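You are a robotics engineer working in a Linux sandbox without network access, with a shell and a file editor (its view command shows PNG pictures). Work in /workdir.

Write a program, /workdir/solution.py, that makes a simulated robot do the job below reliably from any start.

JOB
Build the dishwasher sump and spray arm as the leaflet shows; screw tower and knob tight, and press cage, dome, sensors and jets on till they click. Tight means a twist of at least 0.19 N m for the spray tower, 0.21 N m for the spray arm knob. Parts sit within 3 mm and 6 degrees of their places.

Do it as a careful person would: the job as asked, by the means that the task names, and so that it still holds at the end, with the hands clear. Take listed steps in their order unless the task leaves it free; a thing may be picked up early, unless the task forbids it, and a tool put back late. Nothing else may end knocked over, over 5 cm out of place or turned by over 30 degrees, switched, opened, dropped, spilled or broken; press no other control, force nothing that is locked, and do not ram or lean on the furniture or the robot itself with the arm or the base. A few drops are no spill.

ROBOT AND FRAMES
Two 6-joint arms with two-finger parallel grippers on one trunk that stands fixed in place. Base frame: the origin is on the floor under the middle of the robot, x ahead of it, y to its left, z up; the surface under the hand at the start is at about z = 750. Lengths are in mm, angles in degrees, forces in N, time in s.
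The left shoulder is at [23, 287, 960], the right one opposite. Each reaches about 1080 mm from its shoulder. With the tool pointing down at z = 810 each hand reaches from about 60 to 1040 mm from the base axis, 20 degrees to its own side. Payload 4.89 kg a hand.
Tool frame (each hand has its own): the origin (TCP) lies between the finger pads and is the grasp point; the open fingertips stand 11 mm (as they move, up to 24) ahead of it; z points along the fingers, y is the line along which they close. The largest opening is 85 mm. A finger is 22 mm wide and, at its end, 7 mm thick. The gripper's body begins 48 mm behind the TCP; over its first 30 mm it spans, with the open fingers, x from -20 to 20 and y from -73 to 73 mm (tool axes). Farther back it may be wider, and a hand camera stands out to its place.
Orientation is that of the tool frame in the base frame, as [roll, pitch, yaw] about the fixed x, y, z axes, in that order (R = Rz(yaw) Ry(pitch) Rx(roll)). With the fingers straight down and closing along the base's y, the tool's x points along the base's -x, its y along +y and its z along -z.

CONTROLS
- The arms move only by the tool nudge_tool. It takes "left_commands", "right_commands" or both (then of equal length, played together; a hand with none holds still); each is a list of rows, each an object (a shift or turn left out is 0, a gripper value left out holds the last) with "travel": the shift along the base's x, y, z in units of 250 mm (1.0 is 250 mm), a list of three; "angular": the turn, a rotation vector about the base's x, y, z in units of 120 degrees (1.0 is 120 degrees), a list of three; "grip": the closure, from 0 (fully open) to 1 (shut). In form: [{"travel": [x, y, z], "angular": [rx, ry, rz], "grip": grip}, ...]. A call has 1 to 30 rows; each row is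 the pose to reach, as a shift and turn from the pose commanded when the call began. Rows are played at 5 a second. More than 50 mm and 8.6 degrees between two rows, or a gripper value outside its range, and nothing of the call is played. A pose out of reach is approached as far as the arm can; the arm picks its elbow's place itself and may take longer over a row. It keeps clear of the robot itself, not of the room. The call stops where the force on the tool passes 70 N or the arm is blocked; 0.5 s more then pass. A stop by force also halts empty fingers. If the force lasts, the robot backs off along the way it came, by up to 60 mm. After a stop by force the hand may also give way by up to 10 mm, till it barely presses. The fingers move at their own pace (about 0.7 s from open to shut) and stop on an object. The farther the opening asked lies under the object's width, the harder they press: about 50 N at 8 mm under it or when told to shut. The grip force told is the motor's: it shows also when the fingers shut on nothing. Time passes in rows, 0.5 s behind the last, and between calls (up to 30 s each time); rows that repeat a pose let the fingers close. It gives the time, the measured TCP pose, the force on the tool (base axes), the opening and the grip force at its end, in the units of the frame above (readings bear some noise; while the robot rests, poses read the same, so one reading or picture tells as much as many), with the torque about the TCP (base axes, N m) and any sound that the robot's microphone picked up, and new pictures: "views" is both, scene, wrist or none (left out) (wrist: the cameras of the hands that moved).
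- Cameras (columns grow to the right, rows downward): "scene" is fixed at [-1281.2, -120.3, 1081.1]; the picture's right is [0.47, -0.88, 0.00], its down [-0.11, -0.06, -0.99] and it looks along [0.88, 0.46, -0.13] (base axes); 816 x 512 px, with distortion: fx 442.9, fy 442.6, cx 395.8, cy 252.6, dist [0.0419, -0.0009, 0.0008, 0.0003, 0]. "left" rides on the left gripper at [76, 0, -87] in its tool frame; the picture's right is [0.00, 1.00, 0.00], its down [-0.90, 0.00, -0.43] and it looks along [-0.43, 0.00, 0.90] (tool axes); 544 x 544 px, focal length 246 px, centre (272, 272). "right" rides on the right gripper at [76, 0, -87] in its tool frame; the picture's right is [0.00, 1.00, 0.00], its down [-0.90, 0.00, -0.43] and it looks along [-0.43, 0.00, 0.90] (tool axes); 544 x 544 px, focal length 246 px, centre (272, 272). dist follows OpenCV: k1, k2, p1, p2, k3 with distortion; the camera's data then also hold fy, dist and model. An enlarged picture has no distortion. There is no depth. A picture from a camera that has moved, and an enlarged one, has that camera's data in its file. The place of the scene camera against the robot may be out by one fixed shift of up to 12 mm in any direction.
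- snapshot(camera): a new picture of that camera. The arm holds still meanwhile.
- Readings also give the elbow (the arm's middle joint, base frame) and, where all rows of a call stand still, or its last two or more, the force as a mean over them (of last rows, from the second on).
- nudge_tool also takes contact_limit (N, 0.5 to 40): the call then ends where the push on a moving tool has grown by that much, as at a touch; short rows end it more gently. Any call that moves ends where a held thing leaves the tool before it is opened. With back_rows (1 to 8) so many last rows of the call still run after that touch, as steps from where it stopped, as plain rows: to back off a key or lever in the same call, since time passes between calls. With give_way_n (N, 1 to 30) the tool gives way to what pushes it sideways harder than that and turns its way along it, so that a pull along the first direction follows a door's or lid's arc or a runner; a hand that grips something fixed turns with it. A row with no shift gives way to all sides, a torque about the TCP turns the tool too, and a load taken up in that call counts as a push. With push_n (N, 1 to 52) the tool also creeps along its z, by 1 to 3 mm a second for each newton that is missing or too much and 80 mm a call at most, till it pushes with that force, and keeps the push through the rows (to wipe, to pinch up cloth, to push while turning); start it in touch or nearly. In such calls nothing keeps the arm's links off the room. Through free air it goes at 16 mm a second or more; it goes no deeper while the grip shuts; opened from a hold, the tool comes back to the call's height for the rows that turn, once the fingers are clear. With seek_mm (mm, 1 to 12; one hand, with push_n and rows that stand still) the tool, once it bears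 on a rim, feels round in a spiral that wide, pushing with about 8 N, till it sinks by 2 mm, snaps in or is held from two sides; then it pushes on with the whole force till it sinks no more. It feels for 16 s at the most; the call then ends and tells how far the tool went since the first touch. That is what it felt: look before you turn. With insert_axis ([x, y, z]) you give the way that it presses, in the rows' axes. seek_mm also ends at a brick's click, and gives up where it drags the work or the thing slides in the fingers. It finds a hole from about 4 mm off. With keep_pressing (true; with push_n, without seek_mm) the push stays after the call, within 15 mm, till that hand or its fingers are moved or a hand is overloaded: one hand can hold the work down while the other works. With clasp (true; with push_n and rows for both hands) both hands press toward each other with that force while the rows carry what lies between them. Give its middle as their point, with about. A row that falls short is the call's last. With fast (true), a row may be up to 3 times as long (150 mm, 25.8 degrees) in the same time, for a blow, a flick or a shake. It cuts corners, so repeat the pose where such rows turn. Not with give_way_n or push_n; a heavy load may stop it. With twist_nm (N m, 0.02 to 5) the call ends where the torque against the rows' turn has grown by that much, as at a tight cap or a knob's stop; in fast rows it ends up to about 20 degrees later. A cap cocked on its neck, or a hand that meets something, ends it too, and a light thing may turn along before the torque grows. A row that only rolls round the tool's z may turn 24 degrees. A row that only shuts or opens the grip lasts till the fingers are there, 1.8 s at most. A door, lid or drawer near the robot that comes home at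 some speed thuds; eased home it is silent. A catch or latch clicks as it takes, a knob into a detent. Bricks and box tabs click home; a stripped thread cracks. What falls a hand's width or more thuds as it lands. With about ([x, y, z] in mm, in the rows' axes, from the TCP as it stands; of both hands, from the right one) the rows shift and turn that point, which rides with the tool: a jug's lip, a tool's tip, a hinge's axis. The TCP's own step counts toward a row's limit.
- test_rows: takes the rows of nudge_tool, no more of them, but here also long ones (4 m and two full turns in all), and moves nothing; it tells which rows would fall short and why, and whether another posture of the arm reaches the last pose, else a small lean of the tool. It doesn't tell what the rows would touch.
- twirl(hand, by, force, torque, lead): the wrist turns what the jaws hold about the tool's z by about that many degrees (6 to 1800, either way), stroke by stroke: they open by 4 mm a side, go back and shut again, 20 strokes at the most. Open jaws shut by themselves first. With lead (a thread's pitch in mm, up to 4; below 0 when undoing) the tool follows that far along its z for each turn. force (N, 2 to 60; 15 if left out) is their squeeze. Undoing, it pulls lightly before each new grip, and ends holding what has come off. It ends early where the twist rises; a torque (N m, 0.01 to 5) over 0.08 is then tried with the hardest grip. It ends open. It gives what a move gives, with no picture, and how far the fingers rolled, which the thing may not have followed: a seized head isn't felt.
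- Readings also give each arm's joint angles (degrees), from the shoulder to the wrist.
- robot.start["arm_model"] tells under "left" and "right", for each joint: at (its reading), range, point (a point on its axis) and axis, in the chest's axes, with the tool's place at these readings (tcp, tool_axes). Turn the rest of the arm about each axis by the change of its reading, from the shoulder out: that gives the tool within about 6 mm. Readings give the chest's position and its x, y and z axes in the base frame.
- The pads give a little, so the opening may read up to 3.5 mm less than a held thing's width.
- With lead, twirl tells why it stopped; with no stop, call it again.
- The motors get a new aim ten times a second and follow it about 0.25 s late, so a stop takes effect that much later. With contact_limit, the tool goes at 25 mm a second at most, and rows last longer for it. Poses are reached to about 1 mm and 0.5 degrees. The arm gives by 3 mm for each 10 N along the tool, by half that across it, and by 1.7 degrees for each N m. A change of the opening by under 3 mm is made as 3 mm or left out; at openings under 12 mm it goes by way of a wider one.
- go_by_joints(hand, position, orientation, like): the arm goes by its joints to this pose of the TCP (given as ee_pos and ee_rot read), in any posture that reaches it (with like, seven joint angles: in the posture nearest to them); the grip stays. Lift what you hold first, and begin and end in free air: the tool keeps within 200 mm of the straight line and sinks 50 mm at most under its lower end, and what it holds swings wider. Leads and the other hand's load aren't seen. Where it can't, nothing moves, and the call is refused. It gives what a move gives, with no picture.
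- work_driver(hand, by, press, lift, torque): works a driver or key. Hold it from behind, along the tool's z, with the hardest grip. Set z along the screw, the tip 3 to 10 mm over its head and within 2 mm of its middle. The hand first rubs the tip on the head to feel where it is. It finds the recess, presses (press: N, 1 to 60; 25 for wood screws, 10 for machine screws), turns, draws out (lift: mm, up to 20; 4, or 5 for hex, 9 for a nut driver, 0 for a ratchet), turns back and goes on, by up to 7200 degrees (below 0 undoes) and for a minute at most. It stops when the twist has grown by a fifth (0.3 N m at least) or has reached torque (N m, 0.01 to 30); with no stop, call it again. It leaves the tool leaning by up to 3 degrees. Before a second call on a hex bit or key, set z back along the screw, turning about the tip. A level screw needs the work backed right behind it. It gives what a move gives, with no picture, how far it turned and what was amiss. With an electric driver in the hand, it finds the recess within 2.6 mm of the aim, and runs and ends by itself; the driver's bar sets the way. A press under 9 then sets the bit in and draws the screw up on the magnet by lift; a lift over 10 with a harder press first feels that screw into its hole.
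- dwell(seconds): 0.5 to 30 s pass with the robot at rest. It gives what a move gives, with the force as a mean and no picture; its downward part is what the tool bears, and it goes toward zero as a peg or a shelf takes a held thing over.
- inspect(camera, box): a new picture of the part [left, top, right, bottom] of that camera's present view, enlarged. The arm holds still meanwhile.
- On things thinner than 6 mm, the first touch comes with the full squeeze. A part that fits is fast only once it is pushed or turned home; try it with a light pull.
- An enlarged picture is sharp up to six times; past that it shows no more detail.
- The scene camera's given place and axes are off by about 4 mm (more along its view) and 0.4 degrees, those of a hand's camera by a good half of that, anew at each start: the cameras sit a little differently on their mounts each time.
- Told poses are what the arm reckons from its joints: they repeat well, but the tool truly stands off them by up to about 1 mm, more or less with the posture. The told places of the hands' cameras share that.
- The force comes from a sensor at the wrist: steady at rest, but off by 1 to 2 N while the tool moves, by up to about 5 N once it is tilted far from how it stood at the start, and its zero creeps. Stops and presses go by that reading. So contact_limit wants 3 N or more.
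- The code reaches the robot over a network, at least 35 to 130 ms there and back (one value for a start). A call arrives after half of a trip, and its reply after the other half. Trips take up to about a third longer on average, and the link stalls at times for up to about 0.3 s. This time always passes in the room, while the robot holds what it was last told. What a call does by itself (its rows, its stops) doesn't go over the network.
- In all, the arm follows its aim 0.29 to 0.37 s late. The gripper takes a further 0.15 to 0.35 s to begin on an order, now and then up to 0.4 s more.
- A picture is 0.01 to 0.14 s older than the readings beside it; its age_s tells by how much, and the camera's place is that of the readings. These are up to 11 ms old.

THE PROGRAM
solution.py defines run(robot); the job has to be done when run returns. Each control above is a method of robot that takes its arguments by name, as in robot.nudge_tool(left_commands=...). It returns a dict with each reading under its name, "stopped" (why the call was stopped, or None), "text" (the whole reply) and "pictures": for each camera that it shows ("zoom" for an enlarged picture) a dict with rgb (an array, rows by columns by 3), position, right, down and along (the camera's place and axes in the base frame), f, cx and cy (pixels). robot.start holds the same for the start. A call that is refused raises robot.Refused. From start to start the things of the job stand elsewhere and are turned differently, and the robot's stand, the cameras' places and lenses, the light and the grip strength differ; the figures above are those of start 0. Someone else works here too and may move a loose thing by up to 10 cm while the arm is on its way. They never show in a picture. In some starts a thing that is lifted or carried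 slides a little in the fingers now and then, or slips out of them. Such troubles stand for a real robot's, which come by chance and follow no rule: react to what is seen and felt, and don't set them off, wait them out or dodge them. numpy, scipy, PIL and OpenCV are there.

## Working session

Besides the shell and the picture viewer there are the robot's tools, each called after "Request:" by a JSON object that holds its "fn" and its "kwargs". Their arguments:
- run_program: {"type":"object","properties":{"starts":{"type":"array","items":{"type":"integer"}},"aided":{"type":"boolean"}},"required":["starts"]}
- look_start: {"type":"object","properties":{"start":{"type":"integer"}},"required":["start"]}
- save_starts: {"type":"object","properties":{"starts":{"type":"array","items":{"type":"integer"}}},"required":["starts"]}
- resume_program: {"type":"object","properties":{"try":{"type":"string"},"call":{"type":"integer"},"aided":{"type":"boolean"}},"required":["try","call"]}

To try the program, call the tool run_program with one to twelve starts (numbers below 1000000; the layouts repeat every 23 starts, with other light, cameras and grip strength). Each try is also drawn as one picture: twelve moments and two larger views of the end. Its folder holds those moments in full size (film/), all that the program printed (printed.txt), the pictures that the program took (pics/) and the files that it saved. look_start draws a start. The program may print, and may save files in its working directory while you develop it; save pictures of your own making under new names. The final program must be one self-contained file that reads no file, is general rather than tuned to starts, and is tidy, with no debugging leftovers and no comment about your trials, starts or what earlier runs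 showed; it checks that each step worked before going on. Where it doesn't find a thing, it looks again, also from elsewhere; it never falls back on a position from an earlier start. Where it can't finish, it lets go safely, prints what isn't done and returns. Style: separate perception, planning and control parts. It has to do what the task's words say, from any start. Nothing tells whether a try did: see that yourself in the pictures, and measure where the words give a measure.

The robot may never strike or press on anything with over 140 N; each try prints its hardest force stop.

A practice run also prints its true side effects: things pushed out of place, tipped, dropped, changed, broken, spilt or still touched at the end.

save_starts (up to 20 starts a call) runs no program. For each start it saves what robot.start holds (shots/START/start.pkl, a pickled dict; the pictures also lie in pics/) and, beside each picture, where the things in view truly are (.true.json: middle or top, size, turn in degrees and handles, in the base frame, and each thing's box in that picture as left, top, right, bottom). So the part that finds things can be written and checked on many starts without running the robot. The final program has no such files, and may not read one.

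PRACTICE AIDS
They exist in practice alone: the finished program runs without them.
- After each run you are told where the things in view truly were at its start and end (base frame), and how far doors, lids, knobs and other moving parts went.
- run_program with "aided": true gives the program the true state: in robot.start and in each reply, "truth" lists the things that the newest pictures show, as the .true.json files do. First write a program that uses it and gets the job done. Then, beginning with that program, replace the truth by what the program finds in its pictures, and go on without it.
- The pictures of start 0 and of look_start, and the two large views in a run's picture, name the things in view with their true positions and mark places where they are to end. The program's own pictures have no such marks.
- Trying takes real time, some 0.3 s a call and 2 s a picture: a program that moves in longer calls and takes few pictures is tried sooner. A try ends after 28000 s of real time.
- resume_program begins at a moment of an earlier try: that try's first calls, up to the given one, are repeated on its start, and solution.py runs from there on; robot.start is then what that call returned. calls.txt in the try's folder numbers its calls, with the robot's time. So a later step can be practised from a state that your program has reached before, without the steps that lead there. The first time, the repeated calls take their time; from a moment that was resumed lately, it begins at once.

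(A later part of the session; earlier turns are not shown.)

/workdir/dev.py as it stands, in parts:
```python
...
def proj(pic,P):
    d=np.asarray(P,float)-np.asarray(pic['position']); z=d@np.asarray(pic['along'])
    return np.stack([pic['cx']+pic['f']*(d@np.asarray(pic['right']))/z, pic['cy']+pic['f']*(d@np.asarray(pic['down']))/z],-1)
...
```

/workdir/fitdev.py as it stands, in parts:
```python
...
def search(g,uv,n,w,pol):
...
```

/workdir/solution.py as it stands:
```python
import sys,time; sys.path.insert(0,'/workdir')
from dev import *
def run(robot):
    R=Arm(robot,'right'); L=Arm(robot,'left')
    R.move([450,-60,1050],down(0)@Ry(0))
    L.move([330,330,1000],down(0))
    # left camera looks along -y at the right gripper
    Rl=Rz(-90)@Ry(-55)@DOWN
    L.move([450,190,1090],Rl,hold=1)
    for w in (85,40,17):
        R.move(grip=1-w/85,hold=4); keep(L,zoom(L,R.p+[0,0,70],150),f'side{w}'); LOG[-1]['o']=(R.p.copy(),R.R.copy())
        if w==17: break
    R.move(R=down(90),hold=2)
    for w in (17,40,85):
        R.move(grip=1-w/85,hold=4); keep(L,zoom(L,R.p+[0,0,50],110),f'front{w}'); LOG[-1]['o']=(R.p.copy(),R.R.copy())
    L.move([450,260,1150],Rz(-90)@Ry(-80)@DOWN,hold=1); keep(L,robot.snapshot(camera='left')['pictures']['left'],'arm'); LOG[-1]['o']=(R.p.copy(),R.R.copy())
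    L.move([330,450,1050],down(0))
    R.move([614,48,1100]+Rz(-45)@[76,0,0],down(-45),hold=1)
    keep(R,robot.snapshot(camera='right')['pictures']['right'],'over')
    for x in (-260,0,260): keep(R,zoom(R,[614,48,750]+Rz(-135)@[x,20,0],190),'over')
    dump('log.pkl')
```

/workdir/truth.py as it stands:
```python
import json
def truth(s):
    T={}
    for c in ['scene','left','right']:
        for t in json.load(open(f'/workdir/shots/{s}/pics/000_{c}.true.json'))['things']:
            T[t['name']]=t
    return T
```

View /workdir/tmp/m1.png

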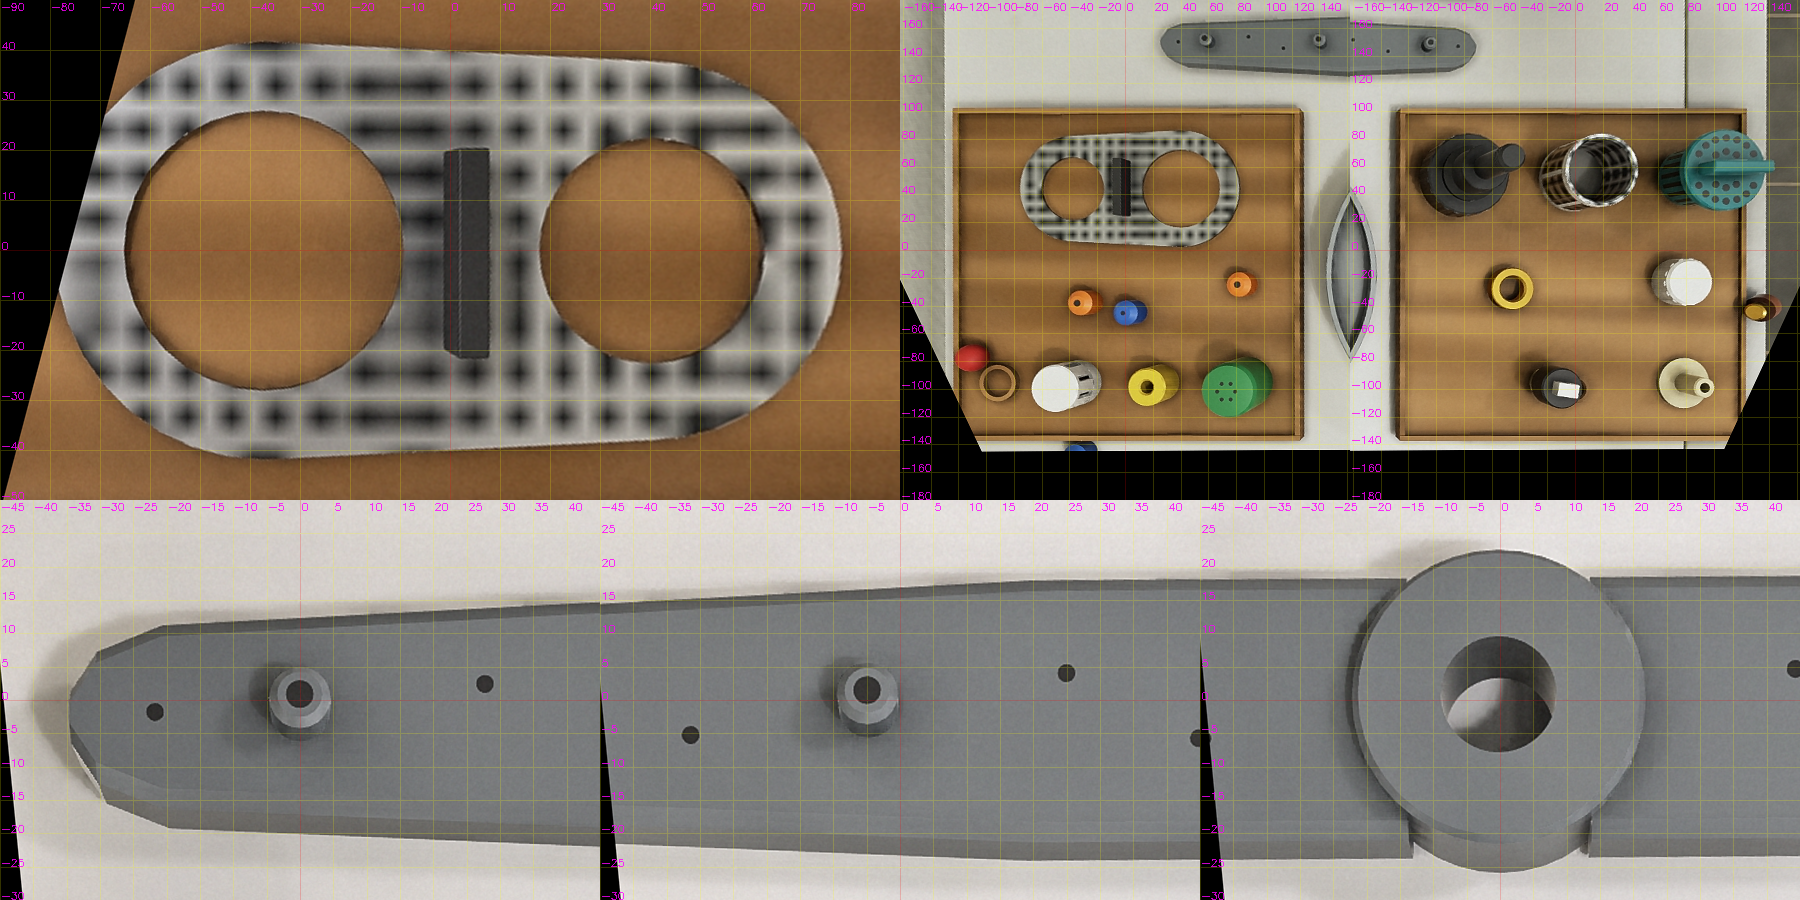

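```bash
cd /workdir
mkdir -p src; cat > build.py <<'E'
import sys,glob
files=sorted(glob.glob('/workdir/src/[a-z]_*.py'))+sys.argv[1:]
out=[]
for f in files:
    t=''.join(l for l in open(f) if '# DEV' not in l).strip('\n')
    out.append(t)
open('/workdir/solution.py','w').write('\n\n\n'.join(out)+'\n')
E
cat > src/a_geometry.py <<'E'
"""Builds the dishwasher sump and spray arm, step by step as the leaflet shows.

The file has five parts: geometry, models of the things, perception (hand cameras only),
planning (grips, viewpoints, clearance) and control, followed by the job itself.
Lengths are in mm, angles in degrees, forces in N; poses are 4 x 4 matrices.
"""
import itertools
import math
from dataclasses import dataclass

import cv2
import numpy as np
from scipy.spatial.transform import Rotation

# ======================================================================================
# Geometry
# ======================================================================================

X, Y, Z = np.eye(3)


def unit(vectors):
    vectors = np.asarray(vectors, float)
    return vectors / np.maximum(np.linalg.norm(vectors, axis=-1, keepdims=True), 1e-9)


def shift(*offset):
    pose = np.eye(4)
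    pose[:3, 3] = np.hstack(offset)
    return pose


def turn(vector, about=None):
    """Pose that turns by a rotation vector, about the origin or a given point."""
    pose = np.eye(4)
    pose[:3, :3] = cv2.Rodrigues(np.radians(np.asarray(vector, float)))[0]
    if about is not None:
        pose[:3, 3] = about - pose[:3, :3] @ about
    return pose


def inverse(pose):
    return np.linalg.inv(pose)


def carry(pose, points):
    return np.asarray(points, float) @ pose[:3, :3].T + pose[:3, 3]


def origin(pose):
    return pose[:3, 3].copy()


def rotation_vector(pose):
    return Rotation.from_matrix(pose[:3, :3]).as_rotvec(degrees=True)


def heading(pose):
    """Direction of a pose's x axis, seen from above."""
    return math.degrees(math.atan2(pose[1, 0], pose[0, 0]))


def tilt(pose):
    """Angle between a pose's z axis and the vertical."""
    return math.degrees(math.acos(np.clip(pose[2, 2], -1, 1)))


def wrap(angle, period=360):
    return (angle + period / 2) % period - period / 2


def swing(start, end):
    """Rotation vector of the shortest turn from one direction to another."""
    axis = np.cross(start, end)
    if np.linalg.norm(axis) < 1e-9:
        axis = np.cross(start, X if abs(start[0]) < 0.9 else Y)
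    return unit(axis) * math.degrees(math.acos(np.clip(np.dot(start, end), -1, 1)))


def level(pose):
    """The same pose with its z axis swung to the vertical."""
    return turn(swing(pose[:3, 2], Z), origin(pose)) @ pose


def ring(count, start=0.0):
    """Level unit vectors, evenly spread over a full turn."""
    angles = np.radians(start) + np.arange(count) * 2 * math.pi / count
    return np.stack([np.cos(angles), np.sin(angles), np.zeros(count)], axis=1)


def line(start, end, step):
    """Points along a line, the ends left out, and the line's direction at each."""
    count = max(1, round(np.linalg.norm(end - start) / step))
    points = start + (np.arange(count)[:, None] + 0.5) / count * (end - start)
    return points, np.tile(unit(end - start), (count, 1))


def circle(centre, radius, step):
    """Points of a level circle and its tangents."""
    spokes = ring(int(np.clip(2 * math.pi * radius / step, 12, 160)))
    return centre + radius * spokes, np.cross(Z, spokes)


def stacked(pairs):
    """Joins a list of (points, directions)."""
    return tuple(np.vstack(column) for column in zip(*pairs))


class Lathe:
    """Solid of revolution about a vertical axis.

    The outline lists (radius, height) from the foot up. A bore (radius, from, to) is hollow.
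    """

    def __init__(self, colour, outline, at=(0, 0), bore=None):
        self.colour, self.bore = colour, bore
        self.radii, self.heights = np.array(outline, float).T
        self.foot = np.array([*at, 0.0])
        self.centre = self.foot + Z * (self.heights[0] + self.heights[-1]) / 2
        self.reach = math.hypot(self.radii.max(), np.ptp(self.heights) / 2)

    def contains(self, points, skin):
        radius = np.hypot(points[..., 0] - self.foot[0], points[..., 1] - self.foot[1])
        height = points[..., 2]
        inside = (radius < np.interp(height, self.heights, self.radii) - skin) \
            & (height > self.heights[0] + skin) & (height < self.heights[-1] - skin)
        if self.bore:
            width, low, high = self.bore
            inside &= (radius > width + skin) | (height < low - skin) | (height > high + skin)
        return inside

    def edges(self, eye, step):
        """Creases, and the outline as seen from the eye: points and tangents."""
        corners = list(zip(self.radii, self.heights))
        rims = [corner for corner in corners if corner[0] > 0]
        if self.bore:
            rims += [(self.bore[0], height) for height in self.bore[1:]]
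        found = [circle(self.foot + Z * height, radius, step) for radius, height in rims]
        sight = eye - self.foot
        distance, bearing = math.hypot(*sight[:2]) + 1e-6, math.atan2(sight[1], sight[0])
        for (r0, z0), (r1, z1) in zip(corners, corners[1:]):
            if z1 - z0 < 2:
                continue
            cosine = (r0 + (r1 - r0) / (z1 - z0) * (sight[2] - z0)) / distance
            for side in (-1, 1) if abs(cosine) < 0.98 else ():
                angle = bearing + side * math.acos(cosine)
                spoke = np.array([math.cos(angle), math.sin(angle), 0])
                found.append(line(self.foot + r0 * spoke + z0 * Z, self.foot + r1 * spoke + z1 * Z, step))
        return stacked(found)

    def surface(self, step):
        """Points spread over the outside, and the normals there."""
        bore, low, high = self.bore or (0, math.inf, -math.inf)
        corners = [(bore if low <= self.heights[0] else 0, self.heights[0]),
                   *zip(self.radii, self.heights),
                   (bore if high >= self.heights[-1] else 0, self.heights[-1])]
        found = []
        for start, end in zip(np.array(corners), np.array(corners[1:])):
            if np.linalg.norm(end - start) < 0.1:
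                continue
            for (radius, height), (outward, upward) in zip(*line(start, end, step)):
                spokes = ring(max(3, round(2 * math.pi * radius / step)), 7 * height)
                found.append((self.foot + radius * spokes + height * Z, upward * spokes - outward * Z))
        return stacked(found)


class Prism:
    """Upright prism over a convex outline, with round holes (x, y, radius) through it."""

    def __init__(self, colour, outline, low, high, holes=()):
        self.colour, self.low, self.high, self.holes = colour, low, high, holes
        outline = cv2.convexHull(np.array(outline, np.float32), clockwise=False)[:, 0].astype(float)
        self.corners = np.column_stack([outline, np.zeros(len(outline))])
        self.sides = list(zip(self.corners, np.roll(self.corners, -1, axis=0)))
        self.normals = np.array([unit(np.cross(end - start, Z)) for start, end in self.sides])
        self.offsets = (self.normals * self.corners).sum(axis=1)
        self.centre = (self.corners.min(axis=0) + self.corners.max(axis=0) + Z * (low + high)) / 2
        self.reach = np.linalg.norm(self.corners + Z * low - self.centre, axis=1).max()

    def covers(self, points, skin):
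        inside = (points @ self.normals.T < self.offsets - skin).all(axis=-1)
        for x, y, radius in self.holes:
            inside &= np.hypot(points[..., 0] - x, points[..., 1] - y) > radius + skin
        return inside

    def contains(self, points, skin):
        return self.covers(points, skin) & (points[..., 2] > self.low + skin) & (points[..., 2] < self.high - skin)

    def edges(self, eye, step):
        found = []
        for height in (self.low, self.high):
            found += [line(start + Z * height, end + Z * height, step) for start, end in self.sides]
            found += [circle(np.array([x, y, height]), radius, step) for x, y, radius in self.holes]
        if len(self.corners) == 4:
            found += [line(corner + Z * self.low, corner + Z * self.high, step) for corner in self.corners]
        return stacked(found)

    def surface(self, step):
        low, high = self.corners.min(axis=0), self.corners.max(axis=0)
        xs, ys, zs = (line(a * X, b * X, step)[0][:, 0]
                      for a, b in zip((*low[:2], self.low), (*high[:2], self.high)))
        face = np.array([(x, y, 0) for x in xs for y in ys])
        face = face[self.covers(face, 0)]
        found = [(face + Z * height, np.tile(Z * side, (len(face), 1)))
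                 for height, side in ((self.low, -1), (self.high, 1))]
        for (start, end), normal in zip(self.sides, self.normals):
            for height in zs:
                points = line(start + Z * height, end + Z * height, step)[0]
                found.append((points, np.tile(normal, (len(points), 1))))
        return stacked(found)


def block(colour, xs, ys, zs):
    return Prism(colour, list(itertools.product(xs, ys)), *zs)


class Shape:
    """Solids that make up one rigid thing; its origin lies under the middle of its foot."""

    def __init__(self, *solids, step=2.0):
        self.solids, self.step = solids, step
        faces = [solid.surface(step) for solid in solids]
        points, normals = stacked(faces)
        colours = np.repeat([solid.colour for solid in solids], [len(face[0]) for face in faces])
        outer = ~self.contains(points + 0.3 * normals, 0)
        self.points, self.normals, self.colours = points[outer], normals[outer], colours[outer]
        self.height = self.points[:, 2].max()
        self.radius = np.hypot(*self.points[:, :2].T).max()
        self.middle = Z * self.height / 2
        self.reach = np.linalg.norm(self.points - self.middle, axis=1).max()

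    def contains(self, points, skin):
        return np.any([solid.contains(points, skin) for solid in self.solids], axis=0)

    def edges(self, eye):
        points, tangents = stacked([solid.edges(eye, self.step * 0.75) for solid in self.solids])
        outer = ~self.contains(points, 0.2)
        return points[outer], tangents[outer]

    def hides(self, points, eye):
        """Which of the points lie behind the shape, seen from the eye."""
        hidden = np.zeros(len(points), bool)
        rays = unit(eye - points)
        for solid in self.solids:
            offset = solid.centre - points
            along = (offset * rays).sum(axis=1)
            chord = solid.reach ** 2 - (offset ** 2).sum(axis=1) + along ** 2
            chord = np.sqrt(np.maximum(chord, 0))
            near, far = np.maximum(along - chord, 0.5), along + chord
            open_rays = np.nonzero((far > near) & ~hidden)[0]
            fractions = np.linspace(0, 1, int(np.clip(2 * solid.reach, 16, 48))) ** 1.6
            depths = near[open_rays, None] + (far - near)[open_rays, None] * fractions
            probes = points[open_rays, None] + depths[..., None] * rays[open_rays, None]
            hidden[open_rays] = solid.contains(probes, 0.15).any(axis=1)
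        return hidden


@dataclass(eq=False)
class Body:
    """A shape at a pose in the base frame."""
    shape: Shape
    pose: np.ndarray

    @property
    def middle(self):
        return carry(self.pose, self.shape.middle)

    @property
    def points(self):
        return carry(self.pose, self.shape.points)

    def hides(self, points, eye):
        local = inverse(self.pose)
        return self.shape.hides(carry(local, points), carry(local, eye))
E
cat > src/b_models.py <<'E'
from a_geometry import *  # DEV
# ======================================================================================
# Models of the things and of the hand
# ======================================================================================

WELL, BOSS, FLOAT_PIN, BALL_CUP = (0, -56), (0, 22), (-70, -22), (-68, 40)
HEAT_PORT, TURBIDITY_PORT = (72, -20), (68, 40)
NIPPLES = (-175, -95, 95, 175)

HOUSING = Shape(
    Lathe("grey", [(108, 30), (108, 42), (107.2, 43)], bore=(103.8, 35, 43)),
    Lathe("grey", [(27.5, 35), (27.5, 52.3), (26.8, 53)], WELL, (24.5, 35, 53)),
    Lathe("grey", [(22, 35), (22, 56), (21, 57)], BOSS, (18.6, 49, 57)),
    Lathe("grey", [(3, 49), (3, 64.5), (1.6, 66)], BOSS),
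    Lathe("grey", [(14.1, 35), (14.1, 47)], TURBIDITY_PORT, (10.9, 35, 47)),
    Lathe("grey", [(9.55, 35), (9.55, 47)], HEAT_PORT, (6.4, 35, 47)),
    Lathe("grey", [(16, 35), (16, 41), (13, 41), (13, 48), (12, 49)], BALL_CUP, (10, 43, 49)),
    Lathe("grey", [(18.5, 35), (18.5, 39), (15.5, 39), (15.5, 45), (14.7, 46)], FLOAT_PIN),
    Lathe("grey", [(4, 46), (4, 66.6), (2.6, 68)], FLOAT_PIN),
    step=3.0)

FLOAT = Shape(Lathe("yellow", [(13, 0), (13, 19), (12, 20)], bore=(4.5, 0, 20)))
BALL = Shape(Lathe("red", [(9.5 * math.sin(a), 9.5 - 9.5 * math.cos(a)) for a in np.linspace(0, math.pi, 9)]))
DOME = Shape(Lathe("green", [(18.5, 0), (18.5, 31.5), (16.7, 34), (0, 35)], bore=(16, 0, 31)))
CAGE = Shape(Lathe("white", [(16, 0), (16, 24), (15.2, 25)], bore=(13.4, 0, 22)))
HEAT_SENSOR = Shape(
    Lathe("brass", [(5.2, 0), (6, 0.8), (6, 8)]),
    Lathe("brown", [(9, 8), (9, 23), (8, 24)]),
    *(block("steel", (x - 0.4, x + 0.4), (-2.3, 2.3), (24, 31)) for x in (-3, 3)),
    step=1.5)
TURBIDITY_SENSOR = Shape(
    Lathe("brass", [(9.7, 0), (10.5, 0.8), (10.5, 9)]),
    Lathe("black", [(14, 9), (14, 23), (13, 24)]),
    block("white", (-7, 7), (-4.5, 4.5), (24, 31)))
SCREEN = Shape(
    Prism("mesh", np.vstack([42 * ring(40) - 37 * Y, 37.5 * ring(40) + 41 * Y])[:, :2], 0, 1.5,
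          holes=((0, -37, 28), (0, 41, 22.6))),
    block("black", (-20, 20), (-1, 5), (1.5, 14)),
    step=3.0)
DIVERTER = Shape(
    Prism("cream", 18 * ring(36)[:, :2], 0, 3, holes=((12, 0, 4), (0, 0, 3.5))),
    Lathe("cream", [(7, 3), (7, 20), (6, 21)], bore=(3.5, 3, 21)))
TOWER = Shape(
    Lathe("black", [(27.5, 0), (27.5, 14), (26.7, 15), (19, 17), (19, 20.5), (15, 24), (15, 42), (14, 43),
                    (8, 43), (8, 77.3), (6.3, 79)], bore=(22.5, 0, 12)),
    step=2.5)
FINE_FILTER = Shape(Lathe("mesh", [(24, 0), (24, 34)], bore=(21.3, 2, 34)), step=2.5)
COARSE_FILTER = Shape(
    Lathe("teal", [(20.5, 0), (20.5, 27), (27, 27), (27, 31), (26.2, 32)]),
    block("teal", (-20, 20), (-4, 4), (32, 49)),
    step=2.5)
BEARING_RING = Shape(Lathe("gold", [(15, 0), (15, 7.4), (14.4, 8)], bore=(8.7, 0, 8)), step=1.5)
SPRAY_ARM = Shape(
    Lathe("grey", [(22, 0), (22, 17), (21, 18)], bore=(8.6, 0, 18)),
    *(Prism("grey", [(side * x, half * y) for x, y in ((14, 19), (70, 19), (196, 13), (206, 9), (210, 2))
                     for half in (-1, 1)], 3, 14) for side in (-1, 1)),
    *(Lathe("grey", [(4.5, 14), (4.5, 19.8), (3.3, 21)], (x, 0), (2, 20.9, 21)) for x in NIPPLES),
    step=2.5)
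KNOB = Shape(Lathe("white", [(16, 0), (16, 14.7), (14.7, 16)], bore=(8.2, 0, 11)))
ORANGE_JET, BLUE_JET = (Shape(Lathe(colour, [(8.5, 0), (8.5, 11.5), (4.5, 15)], bore=(4.7, 0, 9)), step=1.5)
                        for colour in ("orange", "blue"))
E
cat > src/c_perception.py <<'E'
from b_models import *  # DEV
# ======================================================================================
# Perception
# ======================================================================================


class Camera:
    """A hand's camera. Its mount (pose in the tool frame) is refined from pictures."""

    def __init__(self, picture, tool):
        told = np.eye(4)
        told[:3] = np.column_stack([picture[key] for key in ("right", "down", "along", "position")])
        told[:3, :3] = Rotation.from_matrix(told[:3, :3]).as_matrix()
        self.mount = inverse(tool) @ told
        self.focal = picture["f"]
        self.size = picture["rgb"].shape[0]


class View:
    """A picture of a hand's camera, with the pose and the opening of the hand at that moment."""

    def __init__(self, picture, camera, tool, opening):
        self.camera, self.tool, self.opening = camera, tool, opening
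        self.rgb = picture["rgb"]
        self.focal, self.centre = picture["f"], np.array([picture["cx"], picture["cy"]]) - 0.5
        blur = max(0.8, 0.25 * self.focal / camera.focal)
        self.smooth = cv2.GaussianBlur(self.rgb.astype(np.float32) / 255, (0, 0), blur)
        self.lab = cv2.cvtColor(self.smooth, cv2.COLOR_RGB2Lab) * np.float32([1, 1.3, 1.3])

    @property
    def pose(self):
        return self.tool @ self.camera.mount

    @property
    def eye(self):
        return origin(self.pose)

    def depth(self, points):
        return (points - self.eye) @ self.pose[:3, 2]

    def project(self, points):
        local = carry(inverse(self.pose), points)
        return self.centre + self.focal * local[..., :2] / np.maximum(local[..., 2:], 1)

    def rays(self, pixels):
        slopes = (np.asarray(pixels, float) - self.centre) / self.focal
        return np.concatenate([slopes, np.ones_like(slopes[..., :1])], axis=-1) @ self.pose[:3, :3].T

    def on_level(self, pixels, height):
        """Where the rays through pixels meet a level plane."""
        rays = self.rays(pixels)
        return self.eye + rays * (height - self.eye[2]) / np.minimum(rays[..., 2:], -1e-3)

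    def shows(self, points, screens=()):
        """Which points are in the picture and not behind any of the given bodies."""
        pixels = self.project(points)
        shown = ((pixels > 3) & (pixels < np.array(self.rgb.shape[1::-1]) - 4)).all(axis=-1)
        for body in screens:
            shown[shown] = ~body.hides(points[shown], self.eye)
        return shown


def sample(image, pixels):
    grid = np.asarray(pixels, np.float32)
    flat = grid.reshape(-1, grid.shape[-2], 2)
    values = cv2.remap(image, flat[..., 0], flat[..., 1], cv2.INTER_LINEAR, borderMode=cv2.BORDER_REPLICATE)
    return values.reshape(grid.shape[:-1] + image.shape[2:])


def visible_edges(body, view, others):
    """The body's edges that the view shows, in the body's frame."""
    points, tangents = body.shape.edges(carry(inverse(body.pose), view.eye))
    shown = view.shows(carry(body.pose, points), [body, *others])
    return points[shown], tangents[shown]


def match_edges(view, points, tangents, reach):
    """Seeks an edge of the picture within `reach` mm across each model edge.

    Gives the directions of search (base frame), how far along them the edge lies, and its contrast.
    """
    across = unit(np.cross(tangents, points - view.eye))
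    pixel = float(np.median(view.depth(points))) / view.focal
    step = max(0.5 * pixel, reach / 24)
    count = math.ceil(max(reach, 1.5 * pixel) / step) + 2
    offsets = np.arange(-count, count + 1) * step
    start = view.project(points)
    pace = view.project(points + across) - start
    profile = sample(view.lab, start[:, None] + offsets[None, :, None] * pace[:, None])
    contrast = np.linalg.norm(profile[:, 2:] - profile[:, :-2], axis=-1) * max(pixel, 0.2, step) / step
    before, middle, after = contrast[:, :-2], contrast[:, 1:-1], contrast[:, 2:]
    nearness = np.exp(-(offsets[2:-2] / offsets[-3]) ** 2)
    merit = np.where((middle >= before) & (middle >= after), np.sqrt(middle) * nearness, 0)
    best = np.arange(len(points)), merit.argmax(axis=1)
    bend = np.minimum(before[best] - 2 * middle[best] + after[best], -1e-6)
    distance = offsets[2:-2][best[1]] + step * np.clip(0.5 * (before[best] - after[best]) / bend, -0.5, 0.5)
    return across, distance, np.where(merit[best] > 0, middle[best], 0)


def align(body, views, freedom, reaches, others=(), axes=np.eye(3), camera=None):
    """Moves the body till its edges lie on those of the pictures.

    `freedom` tells how far the pose may be off, along and about `axes` (0 holds it);
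    `reaches` are the shrinking widths of the search. A given camera's mount is fitted too.
    """
    spread = np.hstack([freedom, (3, 3, 3, 0.4, 0.4, 0.4) if camera else np.zeros(6)])
    moved = np.zeros(12)
    for round_, reach in enumerate(reaches):
        if round_ % 3 == 0:
            edges = [visible_edges(body, view, others) for view in views]
        slopes, gaps, weights = [np.zeros((0, 12))], [np.zeros(0)], [np.zeros(0)]
        for view, (points, tangents) in zip(views, edges):
            if len(points) < 5:
                continue
            points = carry(body.pose, points)
            across, distance, contrast = match_edges(view, points, tangents @ body.pose[:3, :3].T, reach)
            mount = view.tool[:3, :3]
            slopes.append(np.hstack([
                across @ axes, np.radians(np.cross(points - body.middle, across)) @ axes,
                -across @ mount, -np.radians(np.cross(points - view.eye, across)) @ mount]))
            gaps.append(distance)
            weights.append(np.clip(contrast / 6 - 0.15, 0, 1))
        slopes, gaps, weights = np.vstack(slopes) * spread, np.hstack(gaps), np.hstack(weights)
        step = np.zeros(12)
        for _ in range(4):
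            trust = weights / (1 + ((gaps - slopes @ step) / max(0.15, reach / 4)) ** 2) / max(0.5, reach) ** 2
            step = np.linalg.solve(slopes.T @ (slopes * trust[:, None]) + np.eye(12),
                                   slopes.T @ (trust * gaps) - moved)
        moved += step
        step *= spread
        body.pose = shift(axes @ step[:3]) @ turn(axes @ step[3:6], body.middle) @ body.pose
        if camera:
            camera.mount = shift(step[6:9]) @ turn(step[9:], origin(camera.mount)) @ camera.mount
E
cat > vis.py <<'E'
import sys; sys.path.insert(0,'/workdir/src')
import pickle
from c_perception import *
np.set_printoptions(precision=2,suppress=True,linewidth=200)
def T_of(p,R):
    T=np.eye(4);T[:3,:3]=R;T[:3,3]=p;return T
def nominal():
    c=Camera.__new__(Camera); c.focal=246.4; c.size=544
    c.mount=T_of([75.8,0,-86.5],np.array([[0,1,0],[-0.9029,0,-0.43],[-0.43,0,0.9029]]).T); return c
def overlay(view,bodies,s=1,crop=None,flip=False):
    im=cv2.resize(np.ascontiguousarray(view.rgb[...,::-1]),None,fx=s,fy=s,interpolation=cv2.INTER_CUBIC)
    for b in bodies:
        p,t=visible_edges(b,view,[o for o in bodies if o is not b])
        for u,v in (view.project(carry(b.pose,p))+0.5)*s-0.5: cv2.circle(im,(int(round(u*16)),int(round(v*16))),10,(255,0,255),-1,cv2.LINE_AA,4)
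    return im[::-1,::-1].copy() if flip else im
def sheet(ims,out,cols=4,s=None,labels=None):
    s=s or ims[0].shape[0]
    rows=(len(ims)+cols-1)//cols; M=np.zeros((rows*s,cols*s,3),np.uint8)
    for k,im in enumerate(ims):
        im=cv2.resize(im,(s,s),interpolation=cv2.INTER_AREA)
        if labels: cv2.putText(im,str(labels[k]),(3,13),0,0.45,(0,0,255),1)
        M[k//cols*s:k//cols*s+s,k%cols*s:k%cols*s+s]=im
    cv2.imwrite(out,M)
E
cat > t1.py <<'E'
from vis import *
from truth import truth
import time
L=pickle.load(open('runs/007_start2/log.pkl','rb')); cams=dict(left=nominal(),right=nominal())
V=[View(l['pic'],cams[l['side']],T_of(l['p'],l['R']),85) for l in L]
H=Body(HOUSING,shift(602,55,750)@turn(Z*-137)); t=time.time()
align(H,[V[i] for i in (0,1,2,7,12,13,18)],(10,10,3,0,0,5),(5,4,3,2,2,1.5,1,1,0.7,0.5,0.5),camera=cams['right'])
print(origin(H.pose),heading(H.pose),origin(cams['right'].mount),rotation_vector(cams['right'].mount@inverse(nominal().mount)),time.time()-t)
cams['left'].mount=shift(0,-4.3,0)@cams['left'].mount
T=truth(2); S=dict(zip(['spray tower','fine filter','coarse filter','spray arm knob','arm bearing ring','turbidity sensor','heat sensor','diverter disc','float dome','overfill float','ball cage','blue spray jet','sump screen'],[TOWER,FINE_FILTER,COARSE_FILTER,KNOB,BEARING_RING,TURBIDITY_SENSOR,HEAT_SENSOR,DIVERTER,DOME,FLOAT,CAGE,BLUE_JET,SCREEN]))
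ims=[]
for k,(n,sh) in enumerate(S.items()):
    t=T[n]; b=Body(sh,shift(*t['centre'][:2],t['foot_top_z'][0])@turn(Z*t['yaw'])); vs=V[19+2*k:21+2*k]
    align(b,vs,(3,3,3,0,0,5),(3,2,2,1.5,1,1,0.7,0.5,0.5)); print(n,origin(b.pose),heading(b.pose).__round__(1),t['centre'],t['yaw'])
    ims.append(overlay(vs[1],[b],flip=True))
b=Body(SPRAY_ARM,shift(722,-77,750)@turn(Z*-134)); align(b,V[45:],(3,3,3,0,0,5),(3,2,2,1.5,1,1,0.7,0.5,0.5)); print(origin(b.pose),heading(b.pose))
ims+=[overlay(V[i],[b],flip=True) for i in (46,50)]+[overlay(V[3],[H],flip=True)]
sheet(ims,'tmp/m1.png',4,480)
E
python3 t1.py
```

```text
[599.59  56.77 750.46] -137.40785265955722 [ 76.47   0.21 -84.92] [ 0.17 -0.17  0.18] 0.5220611095428467
spray tower [ 538.97 -125.84  759.17] -135.0 [539.0, -126.0, 797.0] -135.0
fine filter [ 480.64 -183.54  757.87] -135.0 [481.0, -184.0, 775.0] -135.0
coarse filter [ 422.72 -241.44  761.04] -134.7 [423.0, -242.0, 782.0] -135.0
spray arm knob [ 371.74 -190.67  758.15] -20.0 [372.0, -191.0, 766.0] -20.0
arm bearing ring [456.45 -94.5  758.51] -135.0 [457.0, -95.0, 762.0] -135.0
turbidity sensor [429.82 -19.41 758.03] -134.9 [430.0, -20.0, 773.0] -135.0
heat sensor [373.29 -75.95 757.97] -135.2 [373.0, -76.0, 770.0] -135.0
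diverter disc [ 319.58 -135.56  758.07] -134.7 [320.0, -136.0, 769.0] -135.0
float dome [681.45 226.14 755.86] -135.9 [682.0, 226.0, 775.0] -135.0
overfill float [716.23 272.08 757.09] -75.0 [716.0, 272.0, 768.0] -75.0
ball cage [767.88 312.47 757.1 ] -135.0 [768.0, 312.0, 770.0] -135.0
blue spray jet [731.   347.68 749.59] -56.0 [731.0, 348.0, 757.0] -56.0
sump screen [840.01 186.91 757.67] -45.0 [840.0, 187.0, 765.0] -45.0
[722.11 -77.08 748.79] -133.07952864887076
```

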